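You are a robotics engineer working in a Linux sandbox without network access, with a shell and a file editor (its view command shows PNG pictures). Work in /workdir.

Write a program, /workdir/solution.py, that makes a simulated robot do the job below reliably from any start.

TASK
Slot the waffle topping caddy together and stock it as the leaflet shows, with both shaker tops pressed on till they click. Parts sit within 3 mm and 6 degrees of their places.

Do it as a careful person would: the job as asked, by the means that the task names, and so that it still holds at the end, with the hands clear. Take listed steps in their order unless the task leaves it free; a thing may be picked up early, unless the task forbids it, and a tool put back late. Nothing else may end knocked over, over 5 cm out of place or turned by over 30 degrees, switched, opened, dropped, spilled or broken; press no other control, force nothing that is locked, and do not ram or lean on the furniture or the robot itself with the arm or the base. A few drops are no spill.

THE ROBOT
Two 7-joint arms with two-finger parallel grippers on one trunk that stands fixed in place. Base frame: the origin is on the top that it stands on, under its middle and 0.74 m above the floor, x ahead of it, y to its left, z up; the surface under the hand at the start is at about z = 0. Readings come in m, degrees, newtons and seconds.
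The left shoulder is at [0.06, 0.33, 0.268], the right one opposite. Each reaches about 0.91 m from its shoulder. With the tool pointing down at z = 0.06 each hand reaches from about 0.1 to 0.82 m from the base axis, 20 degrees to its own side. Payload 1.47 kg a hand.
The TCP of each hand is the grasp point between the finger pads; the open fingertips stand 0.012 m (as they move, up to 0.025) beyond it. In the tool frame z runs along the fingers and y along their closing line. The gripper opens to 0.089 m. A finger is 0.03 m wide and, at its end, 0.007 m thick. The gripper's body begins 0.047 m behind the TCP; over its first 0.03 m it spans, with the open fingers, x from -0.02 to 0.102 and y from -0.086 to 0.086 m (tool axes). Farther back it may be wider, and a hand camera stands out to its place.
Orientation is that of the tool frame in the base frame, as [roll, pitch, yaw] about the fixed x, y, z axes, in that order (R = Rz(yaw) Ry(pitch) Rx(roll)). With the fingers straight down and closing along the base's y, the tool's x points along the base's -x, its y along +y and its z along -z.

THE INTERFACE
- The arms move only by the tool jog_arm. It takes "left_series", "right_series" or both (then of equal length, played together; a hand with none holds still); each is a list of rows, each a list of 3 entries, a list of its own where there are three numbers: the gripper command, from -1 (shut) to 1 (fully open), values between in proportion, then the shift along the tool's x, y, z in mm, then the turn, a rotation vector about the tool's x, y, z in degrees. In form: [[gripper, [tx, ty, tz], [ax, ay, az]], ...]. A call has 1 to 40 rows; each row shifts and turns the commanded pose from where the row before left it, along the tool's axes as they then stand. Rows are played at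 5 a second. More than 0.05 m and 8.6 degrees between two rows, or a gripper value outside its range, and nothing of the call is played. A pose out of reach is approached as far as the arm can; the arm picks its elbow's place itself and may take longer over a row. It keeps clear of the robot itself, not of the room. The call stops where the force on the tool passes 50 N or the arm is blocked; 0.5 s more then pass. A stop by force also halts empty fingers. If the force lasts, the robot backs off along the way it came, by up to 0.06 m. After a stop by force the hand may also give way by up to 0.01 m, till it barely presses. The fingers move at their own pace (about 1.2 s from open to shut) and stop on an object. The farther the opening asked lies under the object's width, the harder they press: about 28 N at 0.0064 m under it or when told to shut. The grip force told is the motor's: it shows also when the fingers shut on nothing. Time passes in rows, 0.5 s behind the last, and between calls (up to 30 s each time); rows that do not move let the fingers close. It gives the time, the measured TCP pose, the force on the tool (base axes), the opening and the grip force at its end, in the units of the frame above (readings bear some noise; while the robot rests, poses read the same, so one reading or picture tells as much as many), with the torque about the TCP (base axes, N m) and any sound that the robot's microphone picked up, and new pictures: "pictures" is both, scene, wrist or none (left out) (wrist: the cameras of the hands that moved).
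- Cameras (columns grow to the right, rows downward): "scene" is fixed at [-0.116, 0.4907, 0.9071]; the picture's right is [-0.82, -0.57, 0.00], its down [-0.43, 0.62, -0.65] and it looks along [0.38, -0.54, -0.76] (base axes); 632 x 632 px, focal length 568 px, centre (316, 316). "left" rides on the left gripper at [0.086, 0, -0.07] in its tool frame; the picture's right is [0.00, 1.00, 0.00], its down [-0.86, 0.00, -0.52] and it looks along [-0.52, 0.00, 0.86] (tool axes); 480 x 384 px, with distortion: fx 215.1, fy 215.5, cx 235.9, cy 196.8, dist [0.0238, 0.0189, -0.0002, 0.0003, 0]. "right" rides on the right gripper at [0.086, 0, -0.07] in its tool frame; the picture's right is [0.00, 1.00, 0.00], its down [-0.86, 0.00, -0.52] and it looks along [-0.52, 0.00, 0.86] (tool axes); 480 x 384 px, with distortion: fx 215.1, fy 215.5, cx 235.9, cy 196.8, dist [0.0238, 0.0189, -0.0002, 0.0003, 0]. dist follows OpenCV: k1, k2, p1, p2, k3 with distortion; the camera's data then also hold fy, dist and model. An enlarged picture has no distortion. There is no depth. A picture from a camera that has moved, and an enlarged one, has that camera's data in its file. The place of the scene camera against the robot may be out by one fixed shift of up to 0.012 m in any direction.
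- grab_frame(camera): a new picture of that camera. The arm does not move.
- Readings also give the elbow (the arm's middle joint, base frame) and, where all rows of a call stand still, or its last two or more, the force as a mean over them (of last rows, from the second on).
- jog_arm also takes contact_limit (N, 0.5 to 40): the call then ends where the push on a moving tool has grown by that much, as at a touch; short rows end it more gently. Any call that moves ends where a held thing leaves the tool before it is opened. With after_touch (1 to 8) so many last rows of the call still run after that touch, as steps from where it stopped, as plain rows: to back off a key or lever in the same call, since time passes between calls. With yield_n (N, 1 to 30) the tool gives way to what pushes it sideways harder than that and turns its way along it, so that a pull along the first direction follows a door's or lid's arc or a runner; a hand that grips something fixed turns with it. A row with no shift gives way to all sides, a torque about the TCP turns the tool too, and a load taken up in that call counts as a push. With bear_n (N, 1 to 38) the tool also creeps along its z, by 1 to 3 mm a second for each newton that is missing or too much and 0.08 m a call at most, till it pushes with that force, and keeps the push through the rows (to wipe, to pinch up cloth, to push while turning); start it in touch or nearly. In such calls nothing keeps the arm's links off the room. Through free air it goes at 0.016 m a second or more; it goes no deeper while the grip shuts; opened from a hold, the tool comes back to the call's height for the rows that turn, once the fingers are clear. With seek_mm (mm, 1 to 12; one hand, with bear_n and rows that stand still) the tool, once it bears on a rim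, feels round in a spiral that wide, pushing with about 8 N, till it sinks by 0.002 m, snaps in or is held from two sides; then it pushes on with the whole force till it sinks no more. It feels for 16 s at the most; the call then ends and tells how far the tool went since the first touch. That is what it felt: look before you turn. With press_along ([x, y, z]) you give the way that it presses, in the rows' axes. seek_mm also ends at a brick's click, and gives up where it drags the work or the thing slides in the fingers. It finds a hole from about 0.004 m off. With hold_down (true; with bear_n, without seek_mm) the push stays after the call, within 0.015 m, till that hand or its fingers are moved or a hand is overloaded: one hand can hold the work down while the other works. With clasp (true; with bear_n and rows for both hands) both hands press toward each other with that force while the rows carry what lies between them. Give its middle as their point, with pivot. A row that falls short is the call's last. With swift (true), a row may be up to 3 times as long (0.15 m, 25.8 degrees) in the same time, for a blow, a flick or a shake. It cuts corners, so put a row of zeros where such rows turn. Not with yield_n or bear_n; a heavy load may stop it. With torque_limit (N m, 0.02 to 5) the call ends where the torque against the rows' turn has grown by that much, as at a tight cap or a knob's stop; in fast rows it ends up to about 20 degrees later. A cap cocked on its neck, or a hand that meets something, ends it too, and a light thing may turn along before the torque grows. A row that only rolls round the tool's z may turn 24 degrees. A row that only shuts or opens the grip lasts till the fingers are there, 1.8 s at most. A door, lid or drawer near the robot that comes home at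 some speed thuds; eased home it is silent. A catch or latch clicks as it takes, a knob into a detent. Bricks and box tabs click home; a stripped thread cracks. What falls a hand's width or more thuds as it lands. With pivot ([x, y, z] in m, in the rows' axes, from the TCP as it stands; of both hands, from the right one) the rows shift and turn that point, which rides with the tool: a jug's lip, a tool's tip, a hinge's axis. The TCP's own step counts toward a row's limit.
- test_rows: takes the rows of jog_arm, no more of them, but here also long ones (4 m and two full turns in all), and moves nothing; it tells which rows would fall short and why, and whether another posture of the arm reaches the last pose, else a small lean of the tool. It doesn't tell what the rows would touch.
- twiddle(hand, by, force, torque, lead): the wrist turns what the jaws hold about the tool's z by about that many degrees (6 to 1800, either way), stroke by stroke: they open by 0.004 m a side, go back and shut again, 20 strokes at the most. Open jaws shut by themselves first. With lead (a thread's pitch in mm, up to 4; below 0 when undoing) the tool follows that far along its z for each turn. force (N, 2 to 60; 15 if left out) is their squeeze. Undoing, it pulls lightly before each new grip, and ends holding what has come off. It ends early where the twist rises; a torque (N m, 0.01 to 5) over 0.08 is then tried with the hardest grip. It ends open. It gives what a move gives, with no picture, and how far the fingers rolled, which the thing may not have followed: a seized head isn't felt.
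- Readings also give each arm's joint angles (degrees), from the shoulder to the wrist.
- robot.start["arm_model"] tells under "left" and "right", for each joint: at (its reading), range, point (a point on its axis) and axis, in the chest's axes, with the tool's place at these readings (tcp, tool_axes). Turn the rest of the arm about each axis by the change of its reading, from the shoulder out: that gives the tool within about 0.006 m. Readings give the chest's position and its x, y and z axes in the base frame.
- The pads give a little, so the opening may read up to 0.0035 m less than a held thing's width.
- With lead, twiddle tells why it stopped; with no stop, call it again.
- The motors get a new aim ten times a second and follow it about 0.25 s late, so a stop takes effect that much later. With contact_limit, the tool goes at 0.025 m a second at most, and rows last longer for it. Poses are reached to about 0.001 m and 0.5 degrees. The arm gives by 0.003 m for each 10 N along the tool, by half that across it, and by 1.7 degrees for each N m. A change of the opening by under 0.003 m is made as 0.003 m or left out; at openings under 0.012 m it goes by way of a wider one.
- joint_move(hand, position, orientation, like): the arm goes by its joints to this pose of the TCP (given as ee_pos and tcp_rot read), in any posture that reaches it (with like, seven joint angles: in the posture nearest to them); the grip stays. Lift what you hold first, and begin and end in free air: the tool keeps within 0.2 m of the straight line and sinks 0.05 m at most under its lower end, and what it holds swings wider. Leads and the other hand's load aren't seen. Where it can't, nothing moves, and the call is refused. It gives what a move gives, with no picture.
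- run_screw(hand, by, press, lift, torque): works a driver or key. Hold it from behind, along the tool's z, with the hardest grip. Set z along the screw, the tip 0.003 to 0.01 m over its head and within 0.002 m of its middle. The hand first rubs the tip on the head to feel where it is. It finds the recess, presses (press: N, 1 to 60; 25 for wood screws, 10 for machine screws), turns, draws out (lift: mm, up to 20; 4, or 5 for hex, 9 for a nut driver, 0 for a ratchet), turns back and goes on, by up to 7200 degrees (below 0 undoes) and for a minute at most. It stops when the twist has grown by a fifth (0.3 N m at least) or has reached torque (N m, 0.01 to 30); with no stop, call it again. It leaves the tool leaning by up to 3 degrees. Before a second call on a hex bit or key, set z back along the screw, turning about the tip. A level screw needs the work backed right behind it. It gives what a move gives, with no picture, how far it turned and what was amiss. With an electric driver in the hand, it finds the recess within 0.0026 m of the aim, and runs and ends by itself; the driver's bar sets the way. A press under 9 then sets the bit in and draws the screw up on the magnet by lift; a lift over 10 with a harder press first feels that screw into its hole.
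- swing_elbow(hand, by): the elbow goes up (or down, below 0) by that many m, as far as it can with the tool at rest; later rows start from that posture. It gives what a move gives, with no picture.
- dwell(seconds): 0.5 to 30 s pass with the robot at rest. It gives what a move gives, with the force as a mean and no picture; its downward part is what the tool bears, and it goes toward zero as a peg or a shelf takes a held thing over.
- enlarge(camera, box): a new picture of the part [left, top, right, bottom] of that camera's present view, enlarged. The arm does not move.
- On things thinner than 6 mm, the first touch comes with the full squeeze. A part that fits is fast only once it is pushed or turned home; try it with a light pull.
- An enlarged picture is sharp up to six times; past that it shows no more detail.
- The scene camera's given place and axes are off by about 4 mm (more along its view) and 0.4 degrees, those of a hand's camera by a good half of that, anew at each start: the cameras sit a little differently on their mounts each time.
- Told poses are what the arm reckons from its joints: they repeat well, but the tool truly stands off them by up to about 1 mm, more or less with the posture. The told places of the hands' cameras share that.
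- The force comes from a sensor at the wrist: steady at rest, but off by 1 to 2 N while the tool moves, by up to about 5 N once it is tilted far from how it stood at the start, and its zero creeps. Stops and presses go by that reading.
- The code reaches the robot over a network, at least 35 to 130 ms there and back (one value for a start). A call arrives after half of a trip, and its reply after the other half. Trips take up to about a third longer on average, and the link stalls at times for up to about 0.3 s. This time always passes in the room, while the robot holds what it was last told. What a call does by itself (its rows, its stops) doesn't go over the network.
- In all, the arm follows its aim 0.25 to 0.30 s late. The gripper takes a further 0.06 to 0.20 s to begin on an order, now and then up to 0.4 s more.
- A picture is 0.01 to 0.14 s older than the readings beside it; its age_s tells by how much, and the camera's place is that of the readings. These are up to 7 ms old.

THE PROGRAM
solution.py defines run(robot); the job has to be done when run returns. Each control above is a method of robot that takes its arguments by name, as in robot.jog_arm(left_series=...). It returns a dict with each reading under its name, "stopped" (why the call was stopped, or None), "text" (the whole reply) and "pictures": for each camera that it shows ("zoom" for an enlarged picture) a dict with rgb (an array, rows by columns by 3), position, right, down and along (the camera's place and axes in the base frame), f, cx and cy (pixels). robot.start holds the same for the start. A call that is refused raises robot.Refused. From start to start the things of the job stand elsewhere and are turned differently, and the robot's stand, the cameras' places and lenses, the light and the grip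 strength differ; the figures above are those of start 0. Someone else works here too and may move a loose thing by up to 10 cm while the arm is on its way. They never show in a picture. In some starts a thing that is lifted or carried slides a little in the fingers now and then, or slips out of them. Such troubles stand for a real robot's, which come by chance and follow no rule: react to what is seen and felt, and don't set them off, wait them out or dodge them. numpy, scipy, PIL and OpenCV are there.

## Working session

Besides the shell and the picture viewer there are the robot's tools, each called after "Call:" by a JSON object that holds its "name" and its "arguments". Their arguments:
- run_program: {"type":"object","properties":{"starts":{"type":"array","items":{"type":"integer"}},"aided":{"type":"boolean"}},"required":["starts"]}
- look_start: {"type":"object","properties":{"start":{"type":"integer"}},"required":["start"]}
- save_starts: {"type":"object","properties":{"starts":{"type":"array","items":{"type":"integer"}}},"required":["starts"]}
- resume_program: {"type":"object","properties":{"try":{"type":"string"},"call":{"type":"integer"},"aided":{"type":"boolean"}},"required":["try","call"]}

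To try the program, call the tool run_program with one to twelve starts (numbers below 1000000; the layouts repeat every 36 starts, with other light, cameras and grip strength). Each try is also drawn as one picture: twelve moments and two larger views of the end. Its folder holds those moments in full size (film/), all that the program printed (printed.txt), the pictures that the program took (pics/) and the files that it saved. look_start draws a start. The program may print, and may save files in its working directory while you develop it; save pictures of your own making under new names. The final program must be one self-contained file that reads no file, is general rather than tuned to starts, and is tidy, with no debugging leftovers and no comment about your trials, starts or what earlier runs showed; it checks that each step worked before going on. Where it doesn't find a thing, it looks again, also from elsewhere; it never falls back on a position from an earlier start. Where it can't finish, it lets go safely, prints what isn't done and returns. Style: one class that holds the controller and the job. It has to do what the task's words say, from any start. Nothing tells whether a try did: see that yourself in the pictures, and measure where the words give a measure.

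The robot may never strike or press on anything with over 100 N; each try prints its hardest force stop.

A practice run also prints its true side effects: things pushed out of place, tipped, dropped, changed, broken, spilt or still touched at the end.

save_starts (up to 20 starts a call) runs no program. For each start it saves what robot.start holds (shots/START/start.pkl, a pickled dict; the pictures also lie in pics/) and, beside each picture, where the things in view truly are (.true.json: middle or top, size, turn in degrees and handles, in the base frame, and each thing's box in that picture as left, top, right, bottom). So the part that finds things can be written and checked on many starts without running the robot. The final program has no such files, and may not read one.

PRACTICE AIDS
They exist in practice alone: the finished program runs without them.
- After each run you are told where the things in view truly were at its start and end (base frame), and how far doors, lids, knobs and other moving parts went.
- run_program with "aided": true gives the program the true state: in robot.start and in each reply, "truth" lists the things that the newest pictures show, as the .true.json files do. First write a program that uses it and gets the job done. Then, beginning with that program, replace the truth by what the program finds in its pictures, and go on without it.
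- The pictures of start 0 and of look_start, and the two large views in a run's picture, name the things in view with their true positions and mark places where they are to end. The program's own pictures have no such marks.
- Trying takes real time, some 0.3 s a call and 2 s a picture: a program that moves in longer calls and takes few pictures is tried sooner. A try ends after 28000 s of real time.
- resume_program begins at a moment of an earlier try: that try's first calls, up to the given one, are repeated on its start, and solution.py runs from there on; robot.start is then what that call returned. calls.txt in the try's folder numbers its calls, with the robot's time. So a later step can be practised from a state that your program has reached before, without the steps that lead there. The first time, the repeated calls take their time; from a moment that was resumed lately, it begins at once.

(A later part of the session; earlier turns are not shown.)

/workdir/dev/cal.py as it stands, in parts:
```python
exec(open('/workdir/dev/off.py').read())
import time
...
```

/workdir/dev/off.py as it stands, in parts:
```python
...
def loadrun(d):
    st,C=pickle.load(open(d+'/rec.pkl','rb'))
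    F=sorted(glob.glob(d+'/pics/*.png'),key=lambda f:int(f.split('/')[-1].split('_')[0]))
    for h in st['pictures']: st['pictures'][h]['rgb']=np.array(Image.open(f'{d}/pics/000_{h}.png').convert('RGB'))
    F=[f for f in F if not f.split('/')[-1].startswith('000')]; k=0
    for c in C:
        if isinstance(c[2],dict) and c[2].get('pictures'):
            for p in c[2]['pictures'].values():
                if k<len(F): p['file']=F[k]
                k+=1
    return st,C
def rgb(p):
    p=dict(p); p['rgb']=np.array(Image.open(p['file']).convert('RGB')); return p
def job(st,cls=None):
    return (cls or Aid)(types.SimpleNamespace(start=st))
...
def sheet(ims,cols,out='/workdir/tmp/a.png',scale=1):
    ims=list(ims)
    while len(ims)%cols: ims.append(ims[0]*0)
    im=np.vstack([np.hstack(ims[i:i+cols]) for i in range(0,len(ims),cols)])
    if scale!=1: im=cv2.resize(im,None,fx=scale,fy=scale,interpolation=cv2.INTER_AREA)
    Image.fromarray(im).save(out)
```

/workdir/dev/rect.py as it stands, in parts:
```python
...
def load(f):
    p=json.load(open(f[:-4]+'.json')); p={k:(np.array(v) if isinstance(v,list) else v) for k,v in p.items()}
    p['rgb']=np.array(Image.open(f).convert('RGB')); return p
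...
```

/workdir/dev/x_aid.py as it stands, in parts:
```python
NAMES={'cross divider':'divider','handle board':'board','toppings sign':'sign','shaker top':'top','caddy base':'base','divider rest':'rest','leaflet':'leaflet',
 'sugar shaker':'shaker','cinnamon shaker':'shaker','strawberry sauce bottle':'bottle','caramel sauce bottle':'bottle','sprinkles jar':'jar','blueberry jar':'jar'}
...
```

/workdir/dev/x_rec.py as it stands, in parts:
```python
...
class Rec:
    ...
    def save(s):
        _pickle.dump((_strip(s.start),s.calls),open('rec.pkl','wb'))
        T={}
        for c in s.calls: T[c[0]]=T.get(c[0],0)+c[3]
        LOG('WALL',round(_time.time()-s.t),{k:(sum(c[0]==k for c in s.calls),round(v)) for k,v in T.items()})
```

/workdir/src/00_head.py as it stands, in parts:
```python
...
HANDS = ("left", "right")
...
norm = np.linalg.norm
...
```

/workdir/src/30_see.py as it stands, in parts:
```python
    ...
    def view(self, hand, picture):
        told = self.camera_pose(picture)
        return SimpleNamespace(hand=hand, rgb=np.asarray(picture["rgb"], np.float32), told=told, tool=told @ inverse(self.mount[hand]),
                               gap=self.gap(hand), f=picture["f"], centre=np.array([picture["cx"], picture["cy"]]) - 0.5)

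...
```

```bash
cd /workdir; cat runs/017_start39/log.txt | cut -c1-220 | head -120; cat start0/pics/000_scene.json; ls runs/017_start39/pics | wc -l
```

```text
  47.8 divider 1 l shut gap 6.0 z 59.6 F[0.0, -0.1, -0.1]  
  49.1 divider 1 l lifted gap 6.0 z 79.8 F[-0.2, -0.2, -0.1] T [1.8, 0.1, 32.0] tilt 0 [0.025, 0.071]  
  53.8 divider 1 l over gap 6.0 z 117.1 F[-0.2, -0.4, -0.2] T [2.2, 0.1, 31.2] tilt 0 [0.062, 0.109]  
  59.8 divider 1 l tap 0 0 False gap 6.0 z 100.3 e [0.3, -0.3, 38.0] [-0.2, 0.1, 0.0] F[-0.1, -0.3, 0.0] stopped in row 7 (left hand): the force on the tool changed by as much 
  63.6 divider 1 l tap 0 0 False gap 6.0 z 99.9 e [0.3, 0.4, 37.6] [0.2, -0.2, 0.1] F[0.3, -0.3, -0.2] stopped in row 8 (left hand): the force on the tool changed by as much 
  72.3 divider 1 l tap 0 0.7 True gap 6.0 z 98.2 e [-0.0, -0.2, 35.9] [-0.3, 0.0, 0.1] F[-0.1, -0.6, -0.2]  
  75.1 divider 1 l near gap 6.0 z 65.5 e [-0.0, -0.6, 3.2] [-0.3, 0.0, 0.1] F[0.0, -0.5, -0.1]  
  77.1 divider 1 l seat gap 6.0 z 62.6 e [0.7, -0.6, 0.3] [-0.3, 0.1, 0.1] F[-0.2, -0.5, 1.0] stopped in row 7 (left hand): the force on the tool changed by as much 
  80.2 divider 1 l done gap 14.8 z 103.7 F[-0.2, -0.5, 0.2] T [9.5, 0.0, 72.2] tilt 0 [0.008, 0.054]  
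  98.9 divider 2 l lifted gap 6.0 z 105.0 F[0.0, -0.3, -0.7] T [0.1, 0.2, 32.0] tilt 0 [0.05, 0.097]  
 103.3 divider 2 l over gap 6.0 z 117.0 F[0.1, -0.4, -0.5] T [0.2, -0.5, 31.0] tilt 0 [0.063, 0.109]  
 107.0 divider 2 l tap 0 0 True gap 6.0 z 97.9 e [-0.1, 0.2, 35.2] [-0.0, 0.0, -0.2] F[0.0, -0.1, -0.6]  
 109.9 divider 2 l near gap 6.0 z 65.8 e [0.0, 0.4, 3.1] [0.0, -0.0, -0.1] F[-0.1, -0.4, -0.3]  
 112.1 divider 2 l seat gap 6.0 z 62.5 e [0.0, -0.2, -0.2] [-0.0, 0.0, -0.2] F[0.1, -0.1, 0.4] stopped in row 7 (left hand): the force on the tool changed by as much 
 115.0 divider 2 l done gap 14.8 z 102.9 F[-0.2, -0.4, -0.3] T [-0.2, 0.7, 71.9] tilt 0 [0.008, 0.054]  
 127.4 board l shut gap 8.0 z 143.2 F[-0.3, -0.4, -0.3]  
 128.6 board l lifted gap 8.0 z 163.2 F[0.2, -0.3, -1.1] T [-0.5, 0.0, 71.2] tilt 0 [0.025, 0.159]  
 135.1 board l over gap 8.0 z 205.8 F[0.0, -0.3, -0.8] T [-1.5, -1.0, 70.8] tilt 0 [0.068, 0.202]  
 140.7 board l tap 0 0 True gap 8.0 z 184.5 e [-0.5, -0.8, 38.7] [-0.1, -0.0, 0.2] F[-0.3, -0.3, -1.1]  
 143.8 board l near gap 8.0 z 149.1 e [-0.3, -0.5, 3.3] [-0.1, -0.0, 0.2] F[0.1, -0.4, -1.3]  
 145.8 board l seat gap 8.0 z 145.9 e [0.4, -0.2, 0.1] [-0.1, -0.1, 0.2] F[0.0, -0.1, 0.0] stopped in row 7 (left hand): the force on the tool changed by as much 
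 148.8 board l done gap 17.2 z 193.0 F[-0.1, -0.5, -0.2] T [-0.1, -1.1, 118.0] tilt 0 [0.008, 0.142]  
 161.7 blueberry jar l shut gap 47.6 z 76.4 F[0.2, 0.3, 0.5]  
 163.0 blueberry jar l lifted gap 47.6 z 96.2 F[0.3, 0.1, -1.6] T [0.6, -1.1, 33.2] tilt 0 [0.02, 0.107]  
 165.9 blueberry jar l over gap 47.6 z 145.0 F[0.2, 0.0, -1.7] T [1.1, -0.3, 33.0] tilt 0 [0.069, 0.156]  
 169.7 blueberry jar l tap 0 0 True gap 47.6 z 125.0 e [0.2, -0.2, 41.1] [-0.1, -0.1, -0.2] F[-0.3, -0.1, -1.7]  
 172.9 blueberry jar l near gap 47.6 z 87.5 e [-0.1, -0.0, 3.6] [-0.1, -0.1, -0.2] F[0.1, -0.2, -1.9]  
 175.1 blueberry jar l seat gap 47.6 z 84.6 e [-0.2, 0.0, 0.7] [-0.1, -0.1, -0.2] F[0.0, -0.6, -1.7] stopped in row 7 (left hand): the force on the tool changed by as much 
 178.9 blueberry jar l done gap 54.0 z 143.4 F[0.1, -0.3, 0.1] T [1.4, -0.1, 91.4] tilt 0 [0.008, 0.095]  
 192.4 strawberry bottle l shut gap 46.4 z 90.1 F[-0.1, 0.0, 0.4]  
 193.7 strawberry bottle l lifted gap 46.4 z 109.5 F[0.5, -0.1, -2.6] T [-0.3, -1.0, 24.5] tilt 0 [0.019, 0.15]  
 197.4 strawberry bottle l over gap 46.4 z 159.0 F[-0.2, -0.3, -2.3] T [0.4, 0.1, 25.0] tilt 1 [0.068, 0.199]  
 204.9 strawberry bottle l tap 0 0 True gap 46.4 z 139.8 e [0.1, -0.4, 41.9] [-0.1, 0.1, -0.1] F[0.0, 0.0, -2.4]  
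 208.1 strawberry bottle l near gap 46.4 z 100.7 e [0.3, -0.4, 2.8] [-0.1, 0.1, -0.1] F[0.0, 0.0, -2.5]  
 210.1 strawberry bottle l seat gap 46.4 z 98.5 e [0.2, -0.6, 0.6] [-0.1, 0.1, -0.1] F[0.0, 0.0, -2.5] stopped in row 6 (left hand): the force on the tool changed by as much 
 214.7 strawberry bottle l done gap 53.6 z 186.1 F[0.2, 0.1, -0.1] T [0.9, 0.1, 113.1] tilt 0 [0.008, 0.138]  
 235.8 caramel bottle r shut gap 45.6 z 89.7 F[0.2, 0.1, 0.2]  
 237.1 caramel bottle r lifted gap 45.6 z 110.1 F[0.3, -0.4, -2.6] T [0.5, 0.1, 24.1] tilt 0 [0.021, 0.151]  
 242.2 caramel bottle r over gap 45.6 z 158.5 F[0.4, 0.4, -2.6] T [0.4, -0.3, 24.5] tilt 0 [0.068, 0.199]  
 251.1 caramel bottle r tap 0 0 True gap 45.6 z 139.3 e [-0.0, 0.6, 41.4] [0.2, 0.2, -0.2] F[0.0, 0.0, -2.4]  
 254.3 caramel bottle r near gap 45.6 z 100.8 e [-0.1, 0.2, 2.9] [0.2, 0.2, -0.2] F[0.3, 0.1, -2.4]  
 256.3 caramel bottle r seat gap 45.6 z 97.6 e [-0.2, 0.1, -0.3] [0.2, 0.2, -0.2] F[0.1, 0.0, -2.4] stopped in row 6 (right hand): the force on the tool changed by as muc 
 260.4 caramel bottle r done gap 54.0 z 185.8 F[0.1, 0.0, -0.4] T [0.9, -0.1, 112.8] tilt 0 [0.008, 0.138]  
 273.3 sprinkles jar r shut gap 48.0 z 75.4 F[0.4, -0.2, -0.4]  
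 274.6 sprinkles jar r lifted gap 48.0 z 95.1 F[0.2, -0.1, -2.0] T [0.3, -0.1, 32.1] tilt 0 [0.02, 0.107]  
 280.7 sprinkles jar r over gap 48.0 z 145.5 F[0.3, -0.2, -2.2] T [1.2, -0.2, 32.5] tilt 0 [0.07, 0.157]  
 289.6 sprinkles jar r tap 0 0 True gap 48.0 z 125.5 e [-0.3, 0.2, 41.6] [0.1, 0.1, 0.3] F[0.1, -0.1, -1.8]  
 292.9 sprinkles jar r near gap 48.0 z 86.6 e [0.1, -0.1, 2.7] [0.1, 0.1, 0.3] F[0.0, -0.1, -1.8]  
 295.0 sprinkles jar r seat gap 48.0 z 83.4 e [0.2, 0.3, -0.5] [0.2, 0.1, 0.3] F[0.0, 0.0, -1.9] stopped in row 6 (right hand): the force on the tool changed by as muc 
 298.2 sprinkles jar r done gap 54.0 z 143.0 F[-0.1, 0.0, -0.1] T [0.6, -0.3, 91.0] tilt 0 [0.008, 0.095]  
 315.6 sugar shaker r shut gap 48.0 z 79.2 F[-0.1, -0.3, 0.1]  
 316.9 sugar shaker r lifted gap 48.0 z 100.0 F[-0.2, 0.0, -1.8] T [0.2, -0.7, 37.0] tilt 0 [0.02, 0.106]  
 323.8 sugar shaker r over gap 48.0 z 148.4 F[0.2, 0.1, -1.4] T [0.6, -0.2, 36.4] tilt 0 [0.069, 0.155]  
 332.5 sugar shaker r tap 0 0 True gap 48.0 z 128.7 e [-0.2, 0.4, 41.8] [-0.1, 0.0, -0.1] F[-0.1, -0.1, -1.8]  
 335.8 sugar shaker r near gap 48.0 z 89.0 e [-0.9, 0.3, 2.1] [-0.1, 0.0, -0.1] F[0.1, -0.1, -1.7]  
 337.8 sugar shaker r seat gap 48.0 z 87.4 e [-0.5, -0.0, 0.5] [-0.1, 0.0, -0.1] F[0.0, 0.0, 0.2] stopped in row 6 (right hand): the force on the tool changed by as muc 
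 341.4 sugar shaker r done gap 54.0 z 142.7 F[-0.1, -0.1, -0.1] T [0.5, 0.6, 91.7] tilt 0 [0.008, 0.094]  
 355.2 cinnamon shaker r shut gap 47.6 z 80.8 F[-0.1, -0.2, 0.3]  
 356.5 cinnamon shaker r lifted gap 47.6 z 101.4 F[0.0, -0.1, -1.8] T [3.7, -0.5, 38.3] tilt 0 [0.02, 0.106]  
 362.2 cinnamon shaker r over gap 47.6 z 149.5 F[-0.1, -0.1, -1.6] T [3.8, -0.4, 38.4] tilt 0 [0.068, 0.154]  
 367.2 cinnamon shaker r tap 0 0 True gap 47.6 z 130.4 e [-0.2, 0.6, 41.8] [0.4, 0.0, 0.0] F[0.1, 0.0, -1.6]  
 370.5 cinnamon shaker r near gap 47.6 z 91.7 e [0.2, 0.5, 3.0] [0.4, -0.1, 0.0] F[0.1, -0.1, -1.6]  
 372.5 cinnamon shaker r seat gap 47.6 z 89.4 e [-0.1, -0.4, 0.8] [0.3, 0.0, 0.0] F[0.1, -0.4, 0.1] stopped in row 7 (right hand): the force on the tool changed by as muc 
 375.6 cinnamon shaker r done gap 54.0 z 143.8 F[0.2, -0.1, -0.2] T [12.7, -0.2, 92.0] tilt 0 [0.008, 0.094]  
REFUSED joint_move it found no way there; nothing moved
 398.4 top 1 l shut gap 45.6 z 26.4 F[0.2, -0.1, 0.1]  
 399.6 top 1 l lifted gap 45.6 z 46.4 F[0.0, -0.4, -0.1] T [0.4, -0.9, 17.4] tilt 0 [0.02, 0.037]  
 404.8 top 1 l over gap 45.6 z 134.5 F[0.0, -0.2, -0.2] T [-0.7, 0.2, 17.5] tilt 0 [0.108, 0.126]  
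 414.3 top 1 l tap 0 0 True gap 45.6 z 116.5 e [0.8, 0.2, 7.4] [0.0, -0.0, -0.3] F[-0.1, -0.1, -0.1]  
 417.0 top 1 l seat gap 45.6 z 110.3 e [0.1, 0.7, 1.2] [-0.0, -0.1, -0.3] F[-0.1, 0.0, 0.7] stopped in row 11 (left hand): the force on the tool changed by as muc 
 424.8 top 1 l touch gap 0.0 z 125.5 F[0.2, 0.0, 0.2] stopped in row 9 (left hand): the force on the tool changed by as much 
 427.0 top 1 l bear 37 gap 0.0 z 124.7 F[-7.6, 7.0, 36.4]  ['heard: snap']
 429.5 top 1 l done gap 0.0 z 165.2 F[0.1, -0.3, -0.1] T [0.9, 2.0, 73.2] tilt 0 [0.083, 0.1]  
 446.3 top 2 r shut gap 45.6 z 26.8 F[0.1, 0.0, 0.2]  
 447.6 top 2 r lifted gap 45.6 z 47.0 F[0.3, -0.1, -0.4] T [0.4, 0.3, 18.0] tilt 0 [0.02, 0.037]  
 454.3 top 2 r over gap 45.6 z 134.7 F[-0.3, 0.3, 0.3] T [0.7, -0.1, 18.7] tilt 0 [0.107, 0.125]  
 463.2 top 2 r tap 0 0 False gap 45.6 z 117.8 e [0.6, -0.6, 8.7] [0.1, -0.1, 0.1] F[0.0, 0.5, 0.3] stopped in row 8 (right hand): the force on the tool changed by as muc 
 472.1 top 2 r tap 0 0 False gap 45.6 z 117.8 e [0.3, -0.6, 8.7] [0.1, -0.1, 0.1] F[-0.4, 0.2, 0.5] stopped in row 8 (right hand): the force on the tool changed by as muc 
 480.5 top 2 r tap 0 0.7 False gap 45.6 z 119.0 e [0.1, 0.4, 9.9] [-0.4, 0.0, -0.0] F[0.1, 0.1, 0.5] stopped in row 7 (right hand): the force on the tool changed by as muc 
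 485.5 top 2 r tap 0 -0.7 False gap 45.6 z 118.3 e [0.3, -1.1, 9.2] [0.3, 0.3, 0.1] F[0.0, -0.3, 0.3] stopped in row 8 (right hand): the force on the tool changed by as muc 
 494.3 top 2 r tap 0.8 0 True gap 45.6 z 115.3 e [1.1, -0.1, 6.2] [-0.1, 0.5, 0.0] F[-0.1, 0.4, -0.2]  
 496.5 top 2 r seat gap 45.6 z 111.2 e [0.6, -0.7, 2.1] [-0.1, 0.5, 0.0] F[0.2, 0.0, 0.4] stopped in row 8 (right hand): the force on the tool changed by as muc 
 504.3 top 2 r touch gap 0.0 z 126.0 F[-0.1, -0.1, 0.5] stopped in row 9 (right hand): the force on the tool changed by as muc 
 506.6 top 2 r bear 37 gap 0.0 z 125.2 F[-5.4, -7.4, 36.0]  ['heard: snap']
 509.2 top 2 r done gap 0.0 z 165.2 F[0.2, -0.1, -0.1] T [2.1, -3.7, 73.2] tilt 0 [0.083, 0.1]  
 536.2 sign r shut gap 17.6 z 46.5 F[0.3, 0.3, 0.0]  
 537.4 sign r lifted gap 17.6 z 66.8 F[0.2, 0.0, -0.5] T [1.0, -0.2, 23.8] tilt 0 [0.021, 0.065]  
 544.2 sign r over gap 17.6 z 203.5 F[0.2, 0.1, -0.4] T [1.3, 0.2, 24.5] tilt 0 [0.157, 0.201]  
 547.9 sign r tap 0 0 True gap 17.2 z 184.5 e [-0.8, -0.0, 9.5] [-0.1, 0.1, 0.0] F[0.5, 0.0, -0.3]  
 549.1 sign r near gap 17.2 z 177.8 e [-0.2, 0.1, 2.8] [-0.1, 0.1, 0.0] F[0.3, 0.1, -0.3]  
 551.0 sign r seat gap 17.2 z 174.3 e [-0.1, -0.7, -0.7] [-0.1, 0.2, 0.0] F[0.1, -0.9, 3.7]  
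 554.5 sign r done gap 26.4 z 219.0 F[0.3, 0.0, -0.4] T [1.7, -0.2, 69.0] tilt 0 [0.128, 0.172]  
WALL 1292 {'jog_arm': (232, 1041), 'joint_move': (34, 147), 'enlarge': (96, 82), 'test_rows': (22, 19)}
{"position": [-0.116, 0.4907, 0.9071], "right": [-0.819, -0.5738, 0.0], "down": [-0.4343, 0.6199, -0.6535], "along": [0.375, -0.5352, -0.7569], "f": 568.0, "cx": 316.0, "cy": 316.0, "age_s": 0.106}198
```

View /workdir/start0/pics/000_scene.png

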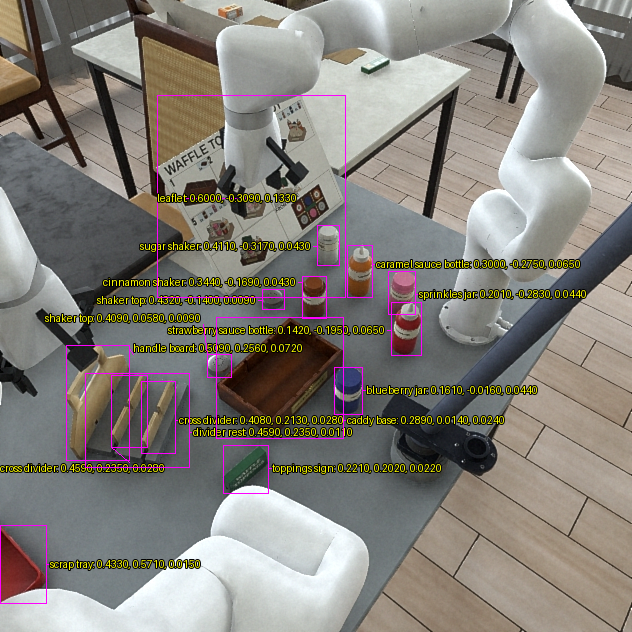

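View /workdir/tmp/a.png

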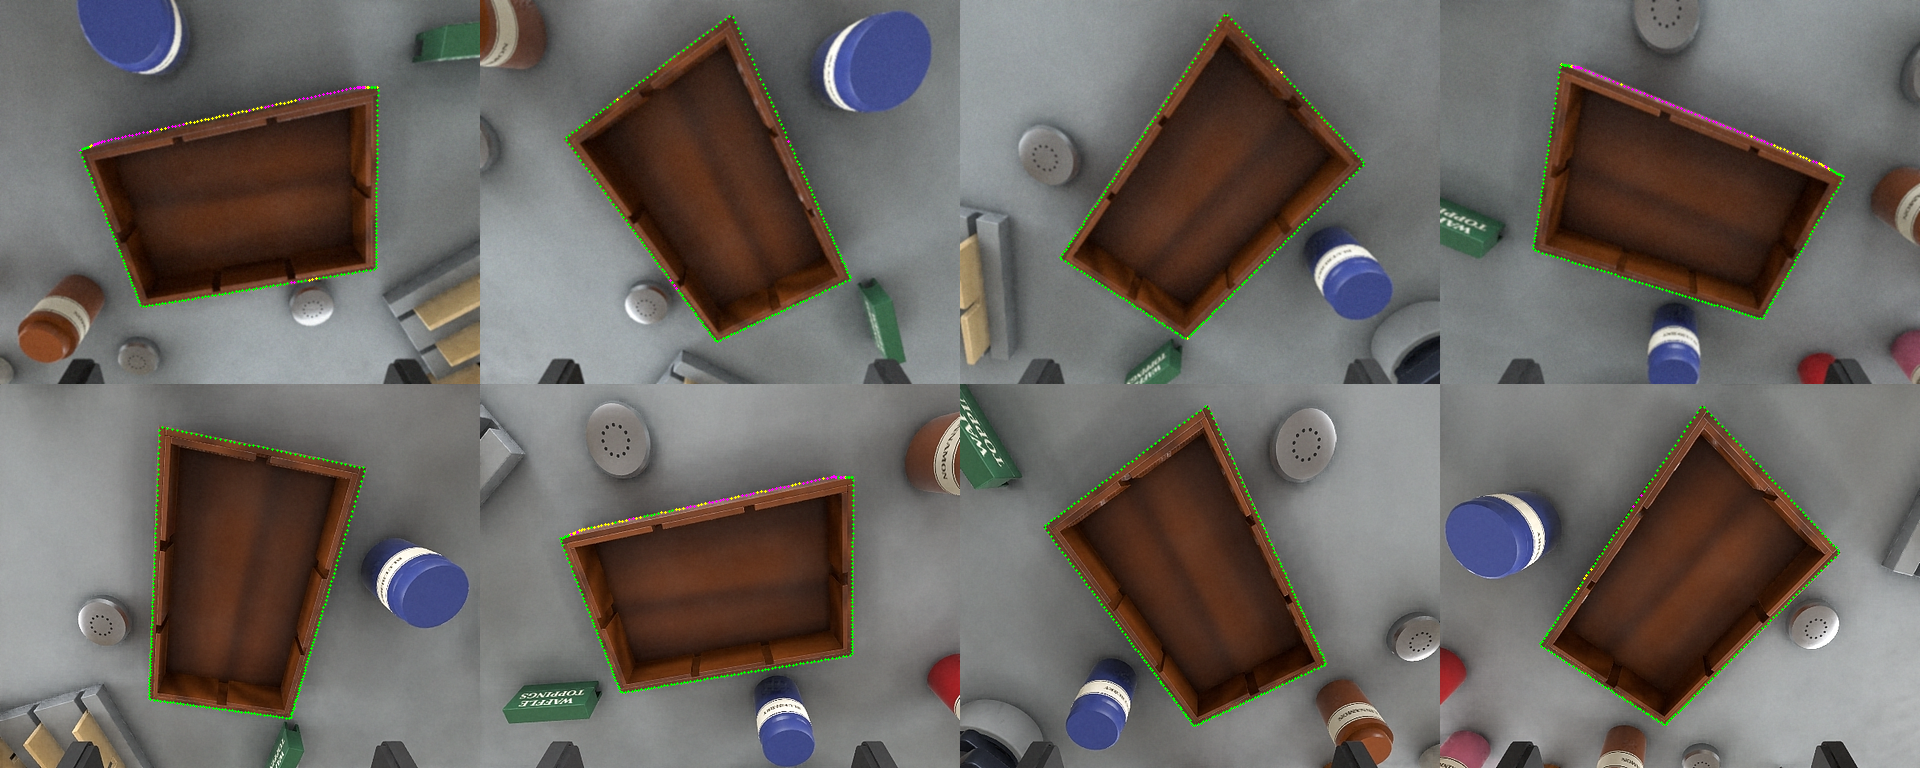

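```bash
cd /workdir; cat > dev/v1.py <<'EOF'
exec(open('/workdir/dev/off.py').read())
d=sys.argv[1]
st,C=loadrun(d); L=open(d+'/log.txt').read().split('\n')
P=[]
for i,c in enumerate(C):
    if c[0]=='enlarge':
        p=c[2]['pictures']['zoom']; P.append((i,c[1]['camera'],c[1]['box'],p,L[c[4]][:40] if c[4]<len(L) else ''))
a,b=int(sys.argv[2]),int(sys.argv[3])
ims=[]
for k,(i,h,box,p,l) in list(enumerate(P))[a:b]:
    im=rgb(p)['rgb'].copy(); im=cv2.resize(im,(480,384)); cv2.putText(im,f'{k} {h} {l[7:]}',(4,14),0,.5,(255,255,0),1); ims.append(im)
sheet(ims,4)
EOF
python dev/v1.py runs/017_start39 0 12; python - <<'EOF'
exec(open('/workdir/dev/off.py').read())
st,C=loadrun('/workdir/runs/017_start39')
c=[c for c in C if c[0]=='enlarge'][3]
print(c[2].keys()); print(c[2]['truth'][:2]); print(c[2]['text'])
EOF
```

```text
dict_keys(['stopped', 'text', '1.03 times; it has an f, cx and cy of its own', 'truth', 'pictures'])
[{'name': 'cross divider', 'centre': [0.215, 0.431, 0.028], 'size': [0.124, 0.006, 0.046], 'yaw': -108.0, 'tilt': 0, 'foot_top_z': [0.005, 0.051]}, {'name': 'cross divider', 'centre': [0.267, 0.414, 0.028], 'size': [0.124, 0.006, 0.046], 'yaw': -108.0, 'tilt': 0, 'foot_top_z': [0.005, 0.051]}]
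1.03 times; it has an f, cx and cy of its own
```

View /workdir/tmp/a.png

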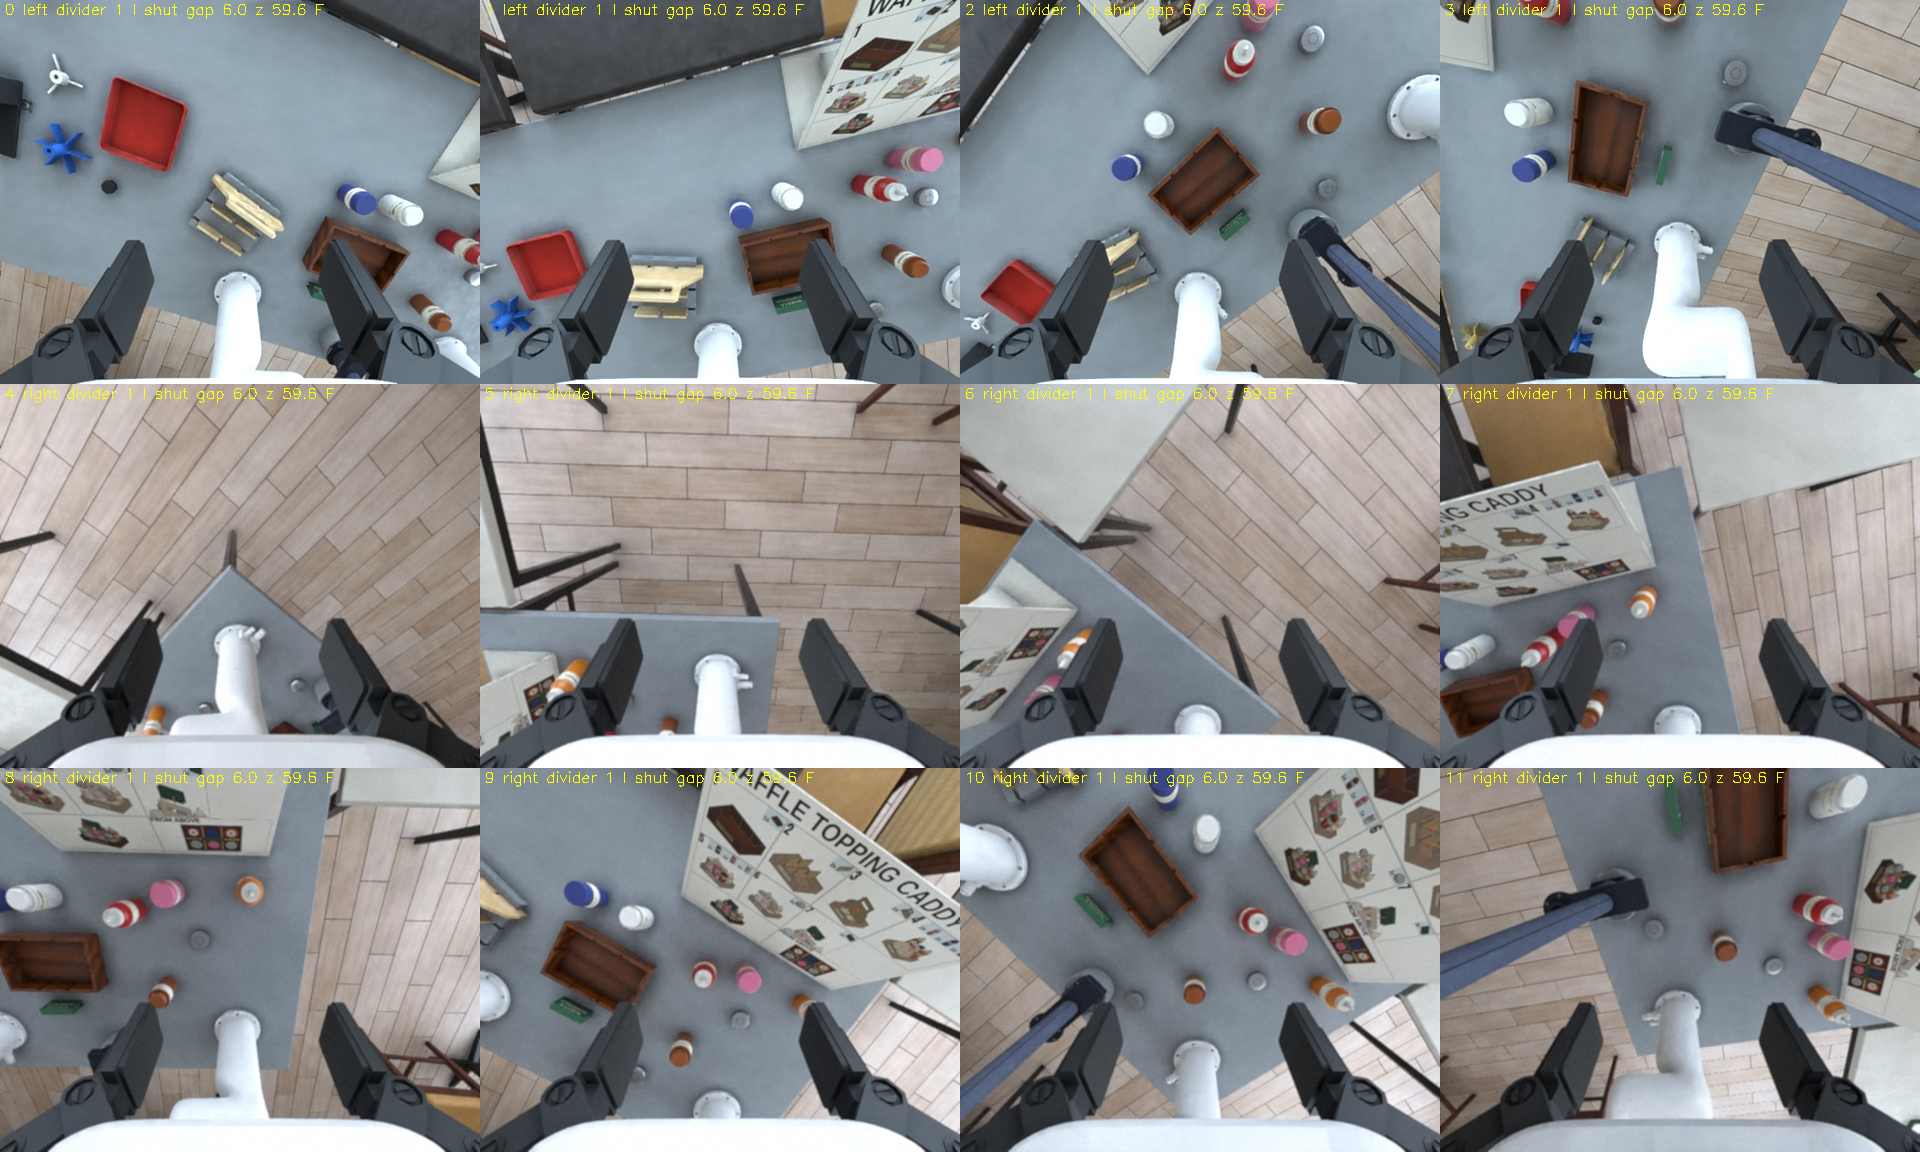

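```bash
cd /workdir; python dev/v1.py runs/017_start39 12 33; python - <<'EOF'
from PIL import Image
im=Image.open('/workdir/tmp/a.png'); im.resize((im.width*3//4,im.height*3//4)).save('/workdir/tmp/a.png')
EOF
```

```text
(no output)
```

View /workdir/tmp/a.png

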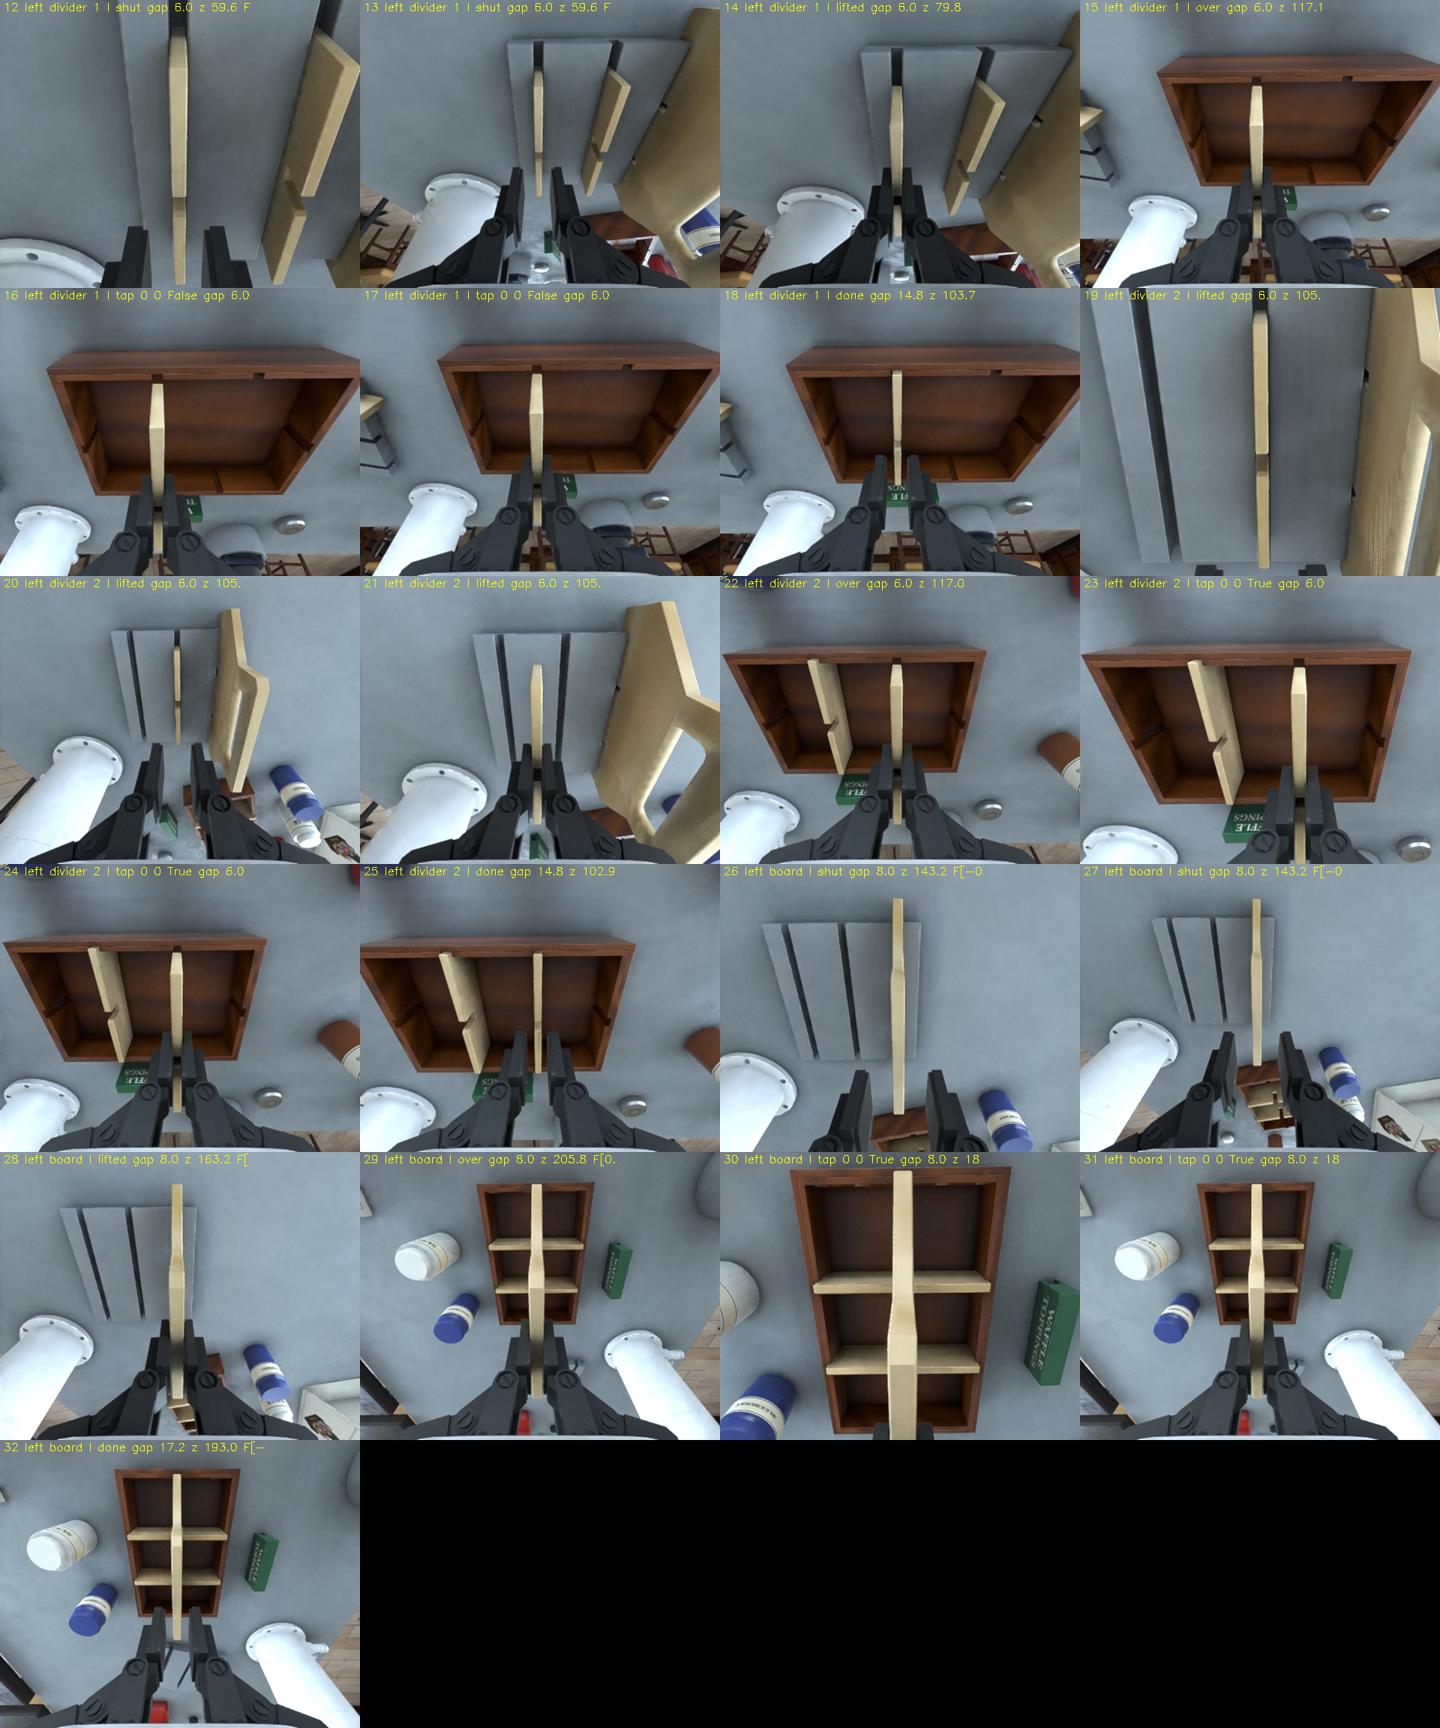

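```bash
cd /workdir; cat > dev/sv.py <<'EOF'
"""survey data sets: yields (tag, job, views, truth list)"""
from lay import truth as truth0
def alltruth(s,Ts):
    T=[]
    for t in [t for l in Ts for t in l]+truth0(s%36):
        if not any(u['name']==t['name'] and np.linalg.norm(np.subtract(u['centre'],t['centre']))<.01 for u in T): T.append(t)
    return T
def surveysets(pat='017',old=True,n=12):
    for d in sorted(glob.glob(f'/workdir/runs/{pat}_start*')):
        if not os.path.exists(d+'/rec.pkl'): continue
        s=int(d.split('start')[1]); st,C=loadrun(d); j=job(st); V=[]; Ts=[]
        for c in C:
            if not isinstance(c[2],dict): continue
            if 'left_ee_pos' in c[2]: j.reading=c[2]
            if c[0]=='enlarge':
                V.append(j.view(c[1]['camera'],rgb(c[2]['pictures']['zoom']))); Ts.append(c[2].get('truth',[]))
                if len(V)==n: break
        yield d[-11:],j,V,alltruth(s,Ts)
    if old:
      for d in sorted(glob.glob('/workdir/runs/00[89]_start*')):
        s=int(d.split('start')[1]); log,am=pickle.load(open(d+'/log.pkl','rb')); log=[l for l in log if l[0]!='scene']
        if os.path.exists(f'/workdir/runs/017_start{s}'): continue
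        st=pickle.load(open(f'/workdir/shots/{s%36}/start.pkl','rb'))
        for h in HANDS: st['pictures'][h]['rgb']=np.array(Image.open(f'{d}/pics/000_{h}.png').convert('RGB'))
        j=job(st); V=[]
        for h,r,p,t in log:
            p=dict(p); K=np.array([[p['f'],0,p['cx']-.5],[0,p['fy'],p['cy']-.5],[0,0,1]]); K2=K.copy(); K2[0,0]=K2[1,1]=p['f']*1.03
            p['rgb']=cv2.undistort(np.asarray(p['rgb']),K,np.array(p['dist']),None,K2); p['f']*=1.03; j.reading=dict(st,**{k:v for k,v in r.items() if k!='pictures'}); V.append(j.view(h,p))
        yield d[-11:],j,V,alltruth(s,[l[3] or [] for l in log])
EOF
cat > dev/t1.py <<'EOF'
exec(open('/workdir/dev/off.py').read()); exec(open('/workdir/dev/sv.py').read())
for tag,j,V,T in surveysets():
    out=[]
    for h in HANDS:
        L=np.log(j.robot.start['pictures'][h]['rgb'][:220].astype(np.float32)+4).reshape(-1,3); m=np.median(L,0); c=np.median(L[:,::2]-L[:,1:2],0)
        out.append(f'|{h[0]} {c[0]:.2f} {c[1]:.2f} {m[1]:.2f}:')
        for v in V:
            if v.hand==h:
                L=np.log(v.rgb[:220]+4).reshape(-1,3); k=norm(L[:,::2]-L[:,1:2]-c,axis=1)<.05
                H,b=np.histogram(L[k,1],np.arange(3,5.7,.04)); H=np.convolve(H,[1,2,3,2,1],'same'); out.append(f'{b[H.argmax()]+.02-m[1]:+.2f}({int(k.mean()*10)})')
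    print(tag,' '.join(out))
    print('      ',[ (t['name'][:4],t['centre'][:2],t['yaw']) for t in T if t['name']=='leaflet'],sorted({t['name'] for t in T}-set(NAMES)))
EOF
python dev/t1.py
```

```text
017_start37 |l -0.04 0.00 5.06: +0.04(7) -0.00(6) -0.08(7) +0.04(6) |r 0.07 -0.07 5.04: -0.26(0) +0.14(0) +0.30(2) +0.42(3) +0.10(0) -0.70(2) +0.22(0) -0.42(0)
       [('leaf', [0.676, -0.56], -84.0)] ['cereal hopper', 'cereal stirrer', 'cracked portion wheel', 'portion wheel', 'scrap tray']
017_start39 |l -0.11 0.07 5.11: +0.03(8) +0.03(5) -0.05(7) -0.17(5) |r -0.06 0.06 4.79: +0.19(0) -1.77(0) +0.15(0) +0.11(0) +0.07(3) +0.19(4) +0.03(5) +0.03(4)
       [('leaf', [0.599, -0.188], -92.0)] ['scrap tray', 'thumb nut']
017_start42 |l -0.02 0.03 4.91: -0.01(7) +0.03(6) -0.01(7) +0.11(6) |r 0.04 -0.01 4.86: +0.20(1) +0.16(4) +0.12(4) +0.12(5) +0.04(7) +0.08(7) +0.08(7) +0.08(6)
       [('leaf', [0.675, -0.592], -85.0)] ['cereal stirrer', 'cracked portion wheel', 'portion wheel', 'scrap tray']
017_start43 |l -0.05 0.05 4.92: -0.06(7) +0.06(5) -0.02(7) +0.10(5) |r 0.07 -0.03 4.89: +0.29(4) +0.25(3) +0.33(3) +0.41(2) +0.41(1) +0.25(0) +0.17(0) +0.13(0)
       [('leaf', [0.62, -0.354], -84.0)] ['cereal stirrer', 'portion wheel', 'scrap tray', 'thumb nut']
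017_start46 |l 0.05 -0.05 4.96: -0.02(7) +0.10(5) +0.02(7) -0.18(5) |r 0.07 -0.06 4.88: +0.22(0) +0.06(0) +0.14(1) +0.06(2) -0.10(4) +0.06(5) -0.18(6) -0.14(4)
       [('leaf', [0.64, -0.259], -84.0)] ['portion wheel', 'scrap tray', 'thumb nut']
017_start51 |l 0.01 0.00 5.10: +0.16(7) +0.04(4) +0.00(6) -0.12(5) |r 0.01 0.00 5.15: +0.07(0) -2.13(0) +0.39(0) -0.01(1) -0.05(3) +0.03(4) -0.01(5) -0.01(5)
       [('leaf', [0.609, -0.028], -85.0)] ['scrap tray']
017_start58 |l -0.03 0.01 4.95: +0.03(7) +0.03(4) -0.01(7) -0.13(5) |r -0.02 0.00 4.89: +0.17(0) +0.13(0) +0.21(0) +0.13(1) -0.07(3) +0.13(4) -0.03(5) +0.05(4)
       [('leaf', [0.621, -0.179], -83.0)] ['portion wheel', 'scrap tray', 'thumb nut']
017_start70 |l 0.04 -0.05 5.08: +0.02(6) +0.10(5) +0.06(7) +0.10(6) |r 0.04 -0.05 5.00: +0.06(1) -0.02(5) +0.14(5) +0.14(5) +0.02(7) +0.06(7) +0.10(7) +0.18(6)
       [('leaf', [0.663, -0.668], -86.0)] ['cereal hopper', 'cereal stirrer', 'cracked portion wheel', 'scrap tray', 'thumb nut']
008_start53 |l 0.06 -0.08 4.84: -0.06(7) +0.02(5) -0.06(7) -0.06(5) |r 0.01 -0.04 4.99: -0.01(1) -0.01(2) -0.09(1) -0.13(2) -0.05(5) -0.17(6) -0.21(7) -0.13(5)
       [('leaf', [0.539, -0.464], -95.0)] ['portion wheel', 'scrap tray', 'thumb nut']
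009_start38 |l -0.01 -0.04 4.86: +0.12(7) +0.12(5) +0.04(7) +0.08(6) |r 0.02 -0.04 4.90: +0.08(0) +0.40(0) +0.32(1) +0.36(2) +0.00(3) -0.16(3) -0.16(5) -0.24(5)
       [('leaf', [0.578, -0.101], -94.0)] ['scrap tray', 'thumb nut']
009_start40 |l -0.01 0.05 5.11: -0.01(7) +0.03(5) -0.09(7) -0.17(5) |r -0.03 0.04 5.00: +0.22(0) -0.02(0) -0.10(0) -0.02(1) -0.14(4) +0.02(4) -0.06(5) -0.06(4)
       [('leaf', [0.628, -0.264], -91.0)] ['portion wheel', 'scrap tray', 'thumb nut']
009_start47 |l 0.03 -0.02 4.84: +0.06(8) +0.06(5) -0.02(7) -0.22(5) |r 0.02 -0.01 4.77: +0.21(0) +0.13(0) +0.09(1) +0.13(1) +0.01(4) +0.01(4) -0.15(5) -0.15(4)
       [('leaf', [0.602, -0.23], -89.0)] ['portion wheel', 'scrap tray', 'thumb nut']
009_start57 |l 0.05 -0.05 4.72: +0.18(8) +0.18(5) +0.10(7) +0.22(5) |r 0.03 -0.03 4.73: +0.09(1) -0.03(1) +0.01(1) +0.05(2) +0.01(5) -0.11(5) -0.11(6) +0.01(5)
       [('leaf', [0.599, -0.379], -94.0)] ['portion wheel', 'scrap tray', 'thumb nut']
009_start65 |l 0.04 -0.10 4.98: +0.16(8) +0.00(6) +0.04(7) +0.04(5) |r 0.05 -0.09 4.67: -0.01(0) +0.11(1) +0.11(1) +0.11(2) +0.07(5) +0.11(5) +0.03(6) +0.03(5)
       [('leaf', [0.603, -0.376], -95.0)] ['portion wheel', 'scrap tray', 'thumb nut']
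```

```bash
cd /workdir; cat > dev/t2.py <<'EOF'
exec(open('/workdir/dev/off.py').read()); exec(open('/workdir/dev/sv.py').read())
for tag,j,V,T in surveysets():
    if tag.endswith(sys.argv[1]): sheet([v.rgb.astype(np.uint8) for v in V],4,scale=.8); break
EOF
python dev/t2.py 37
```

```text
(no output)
```

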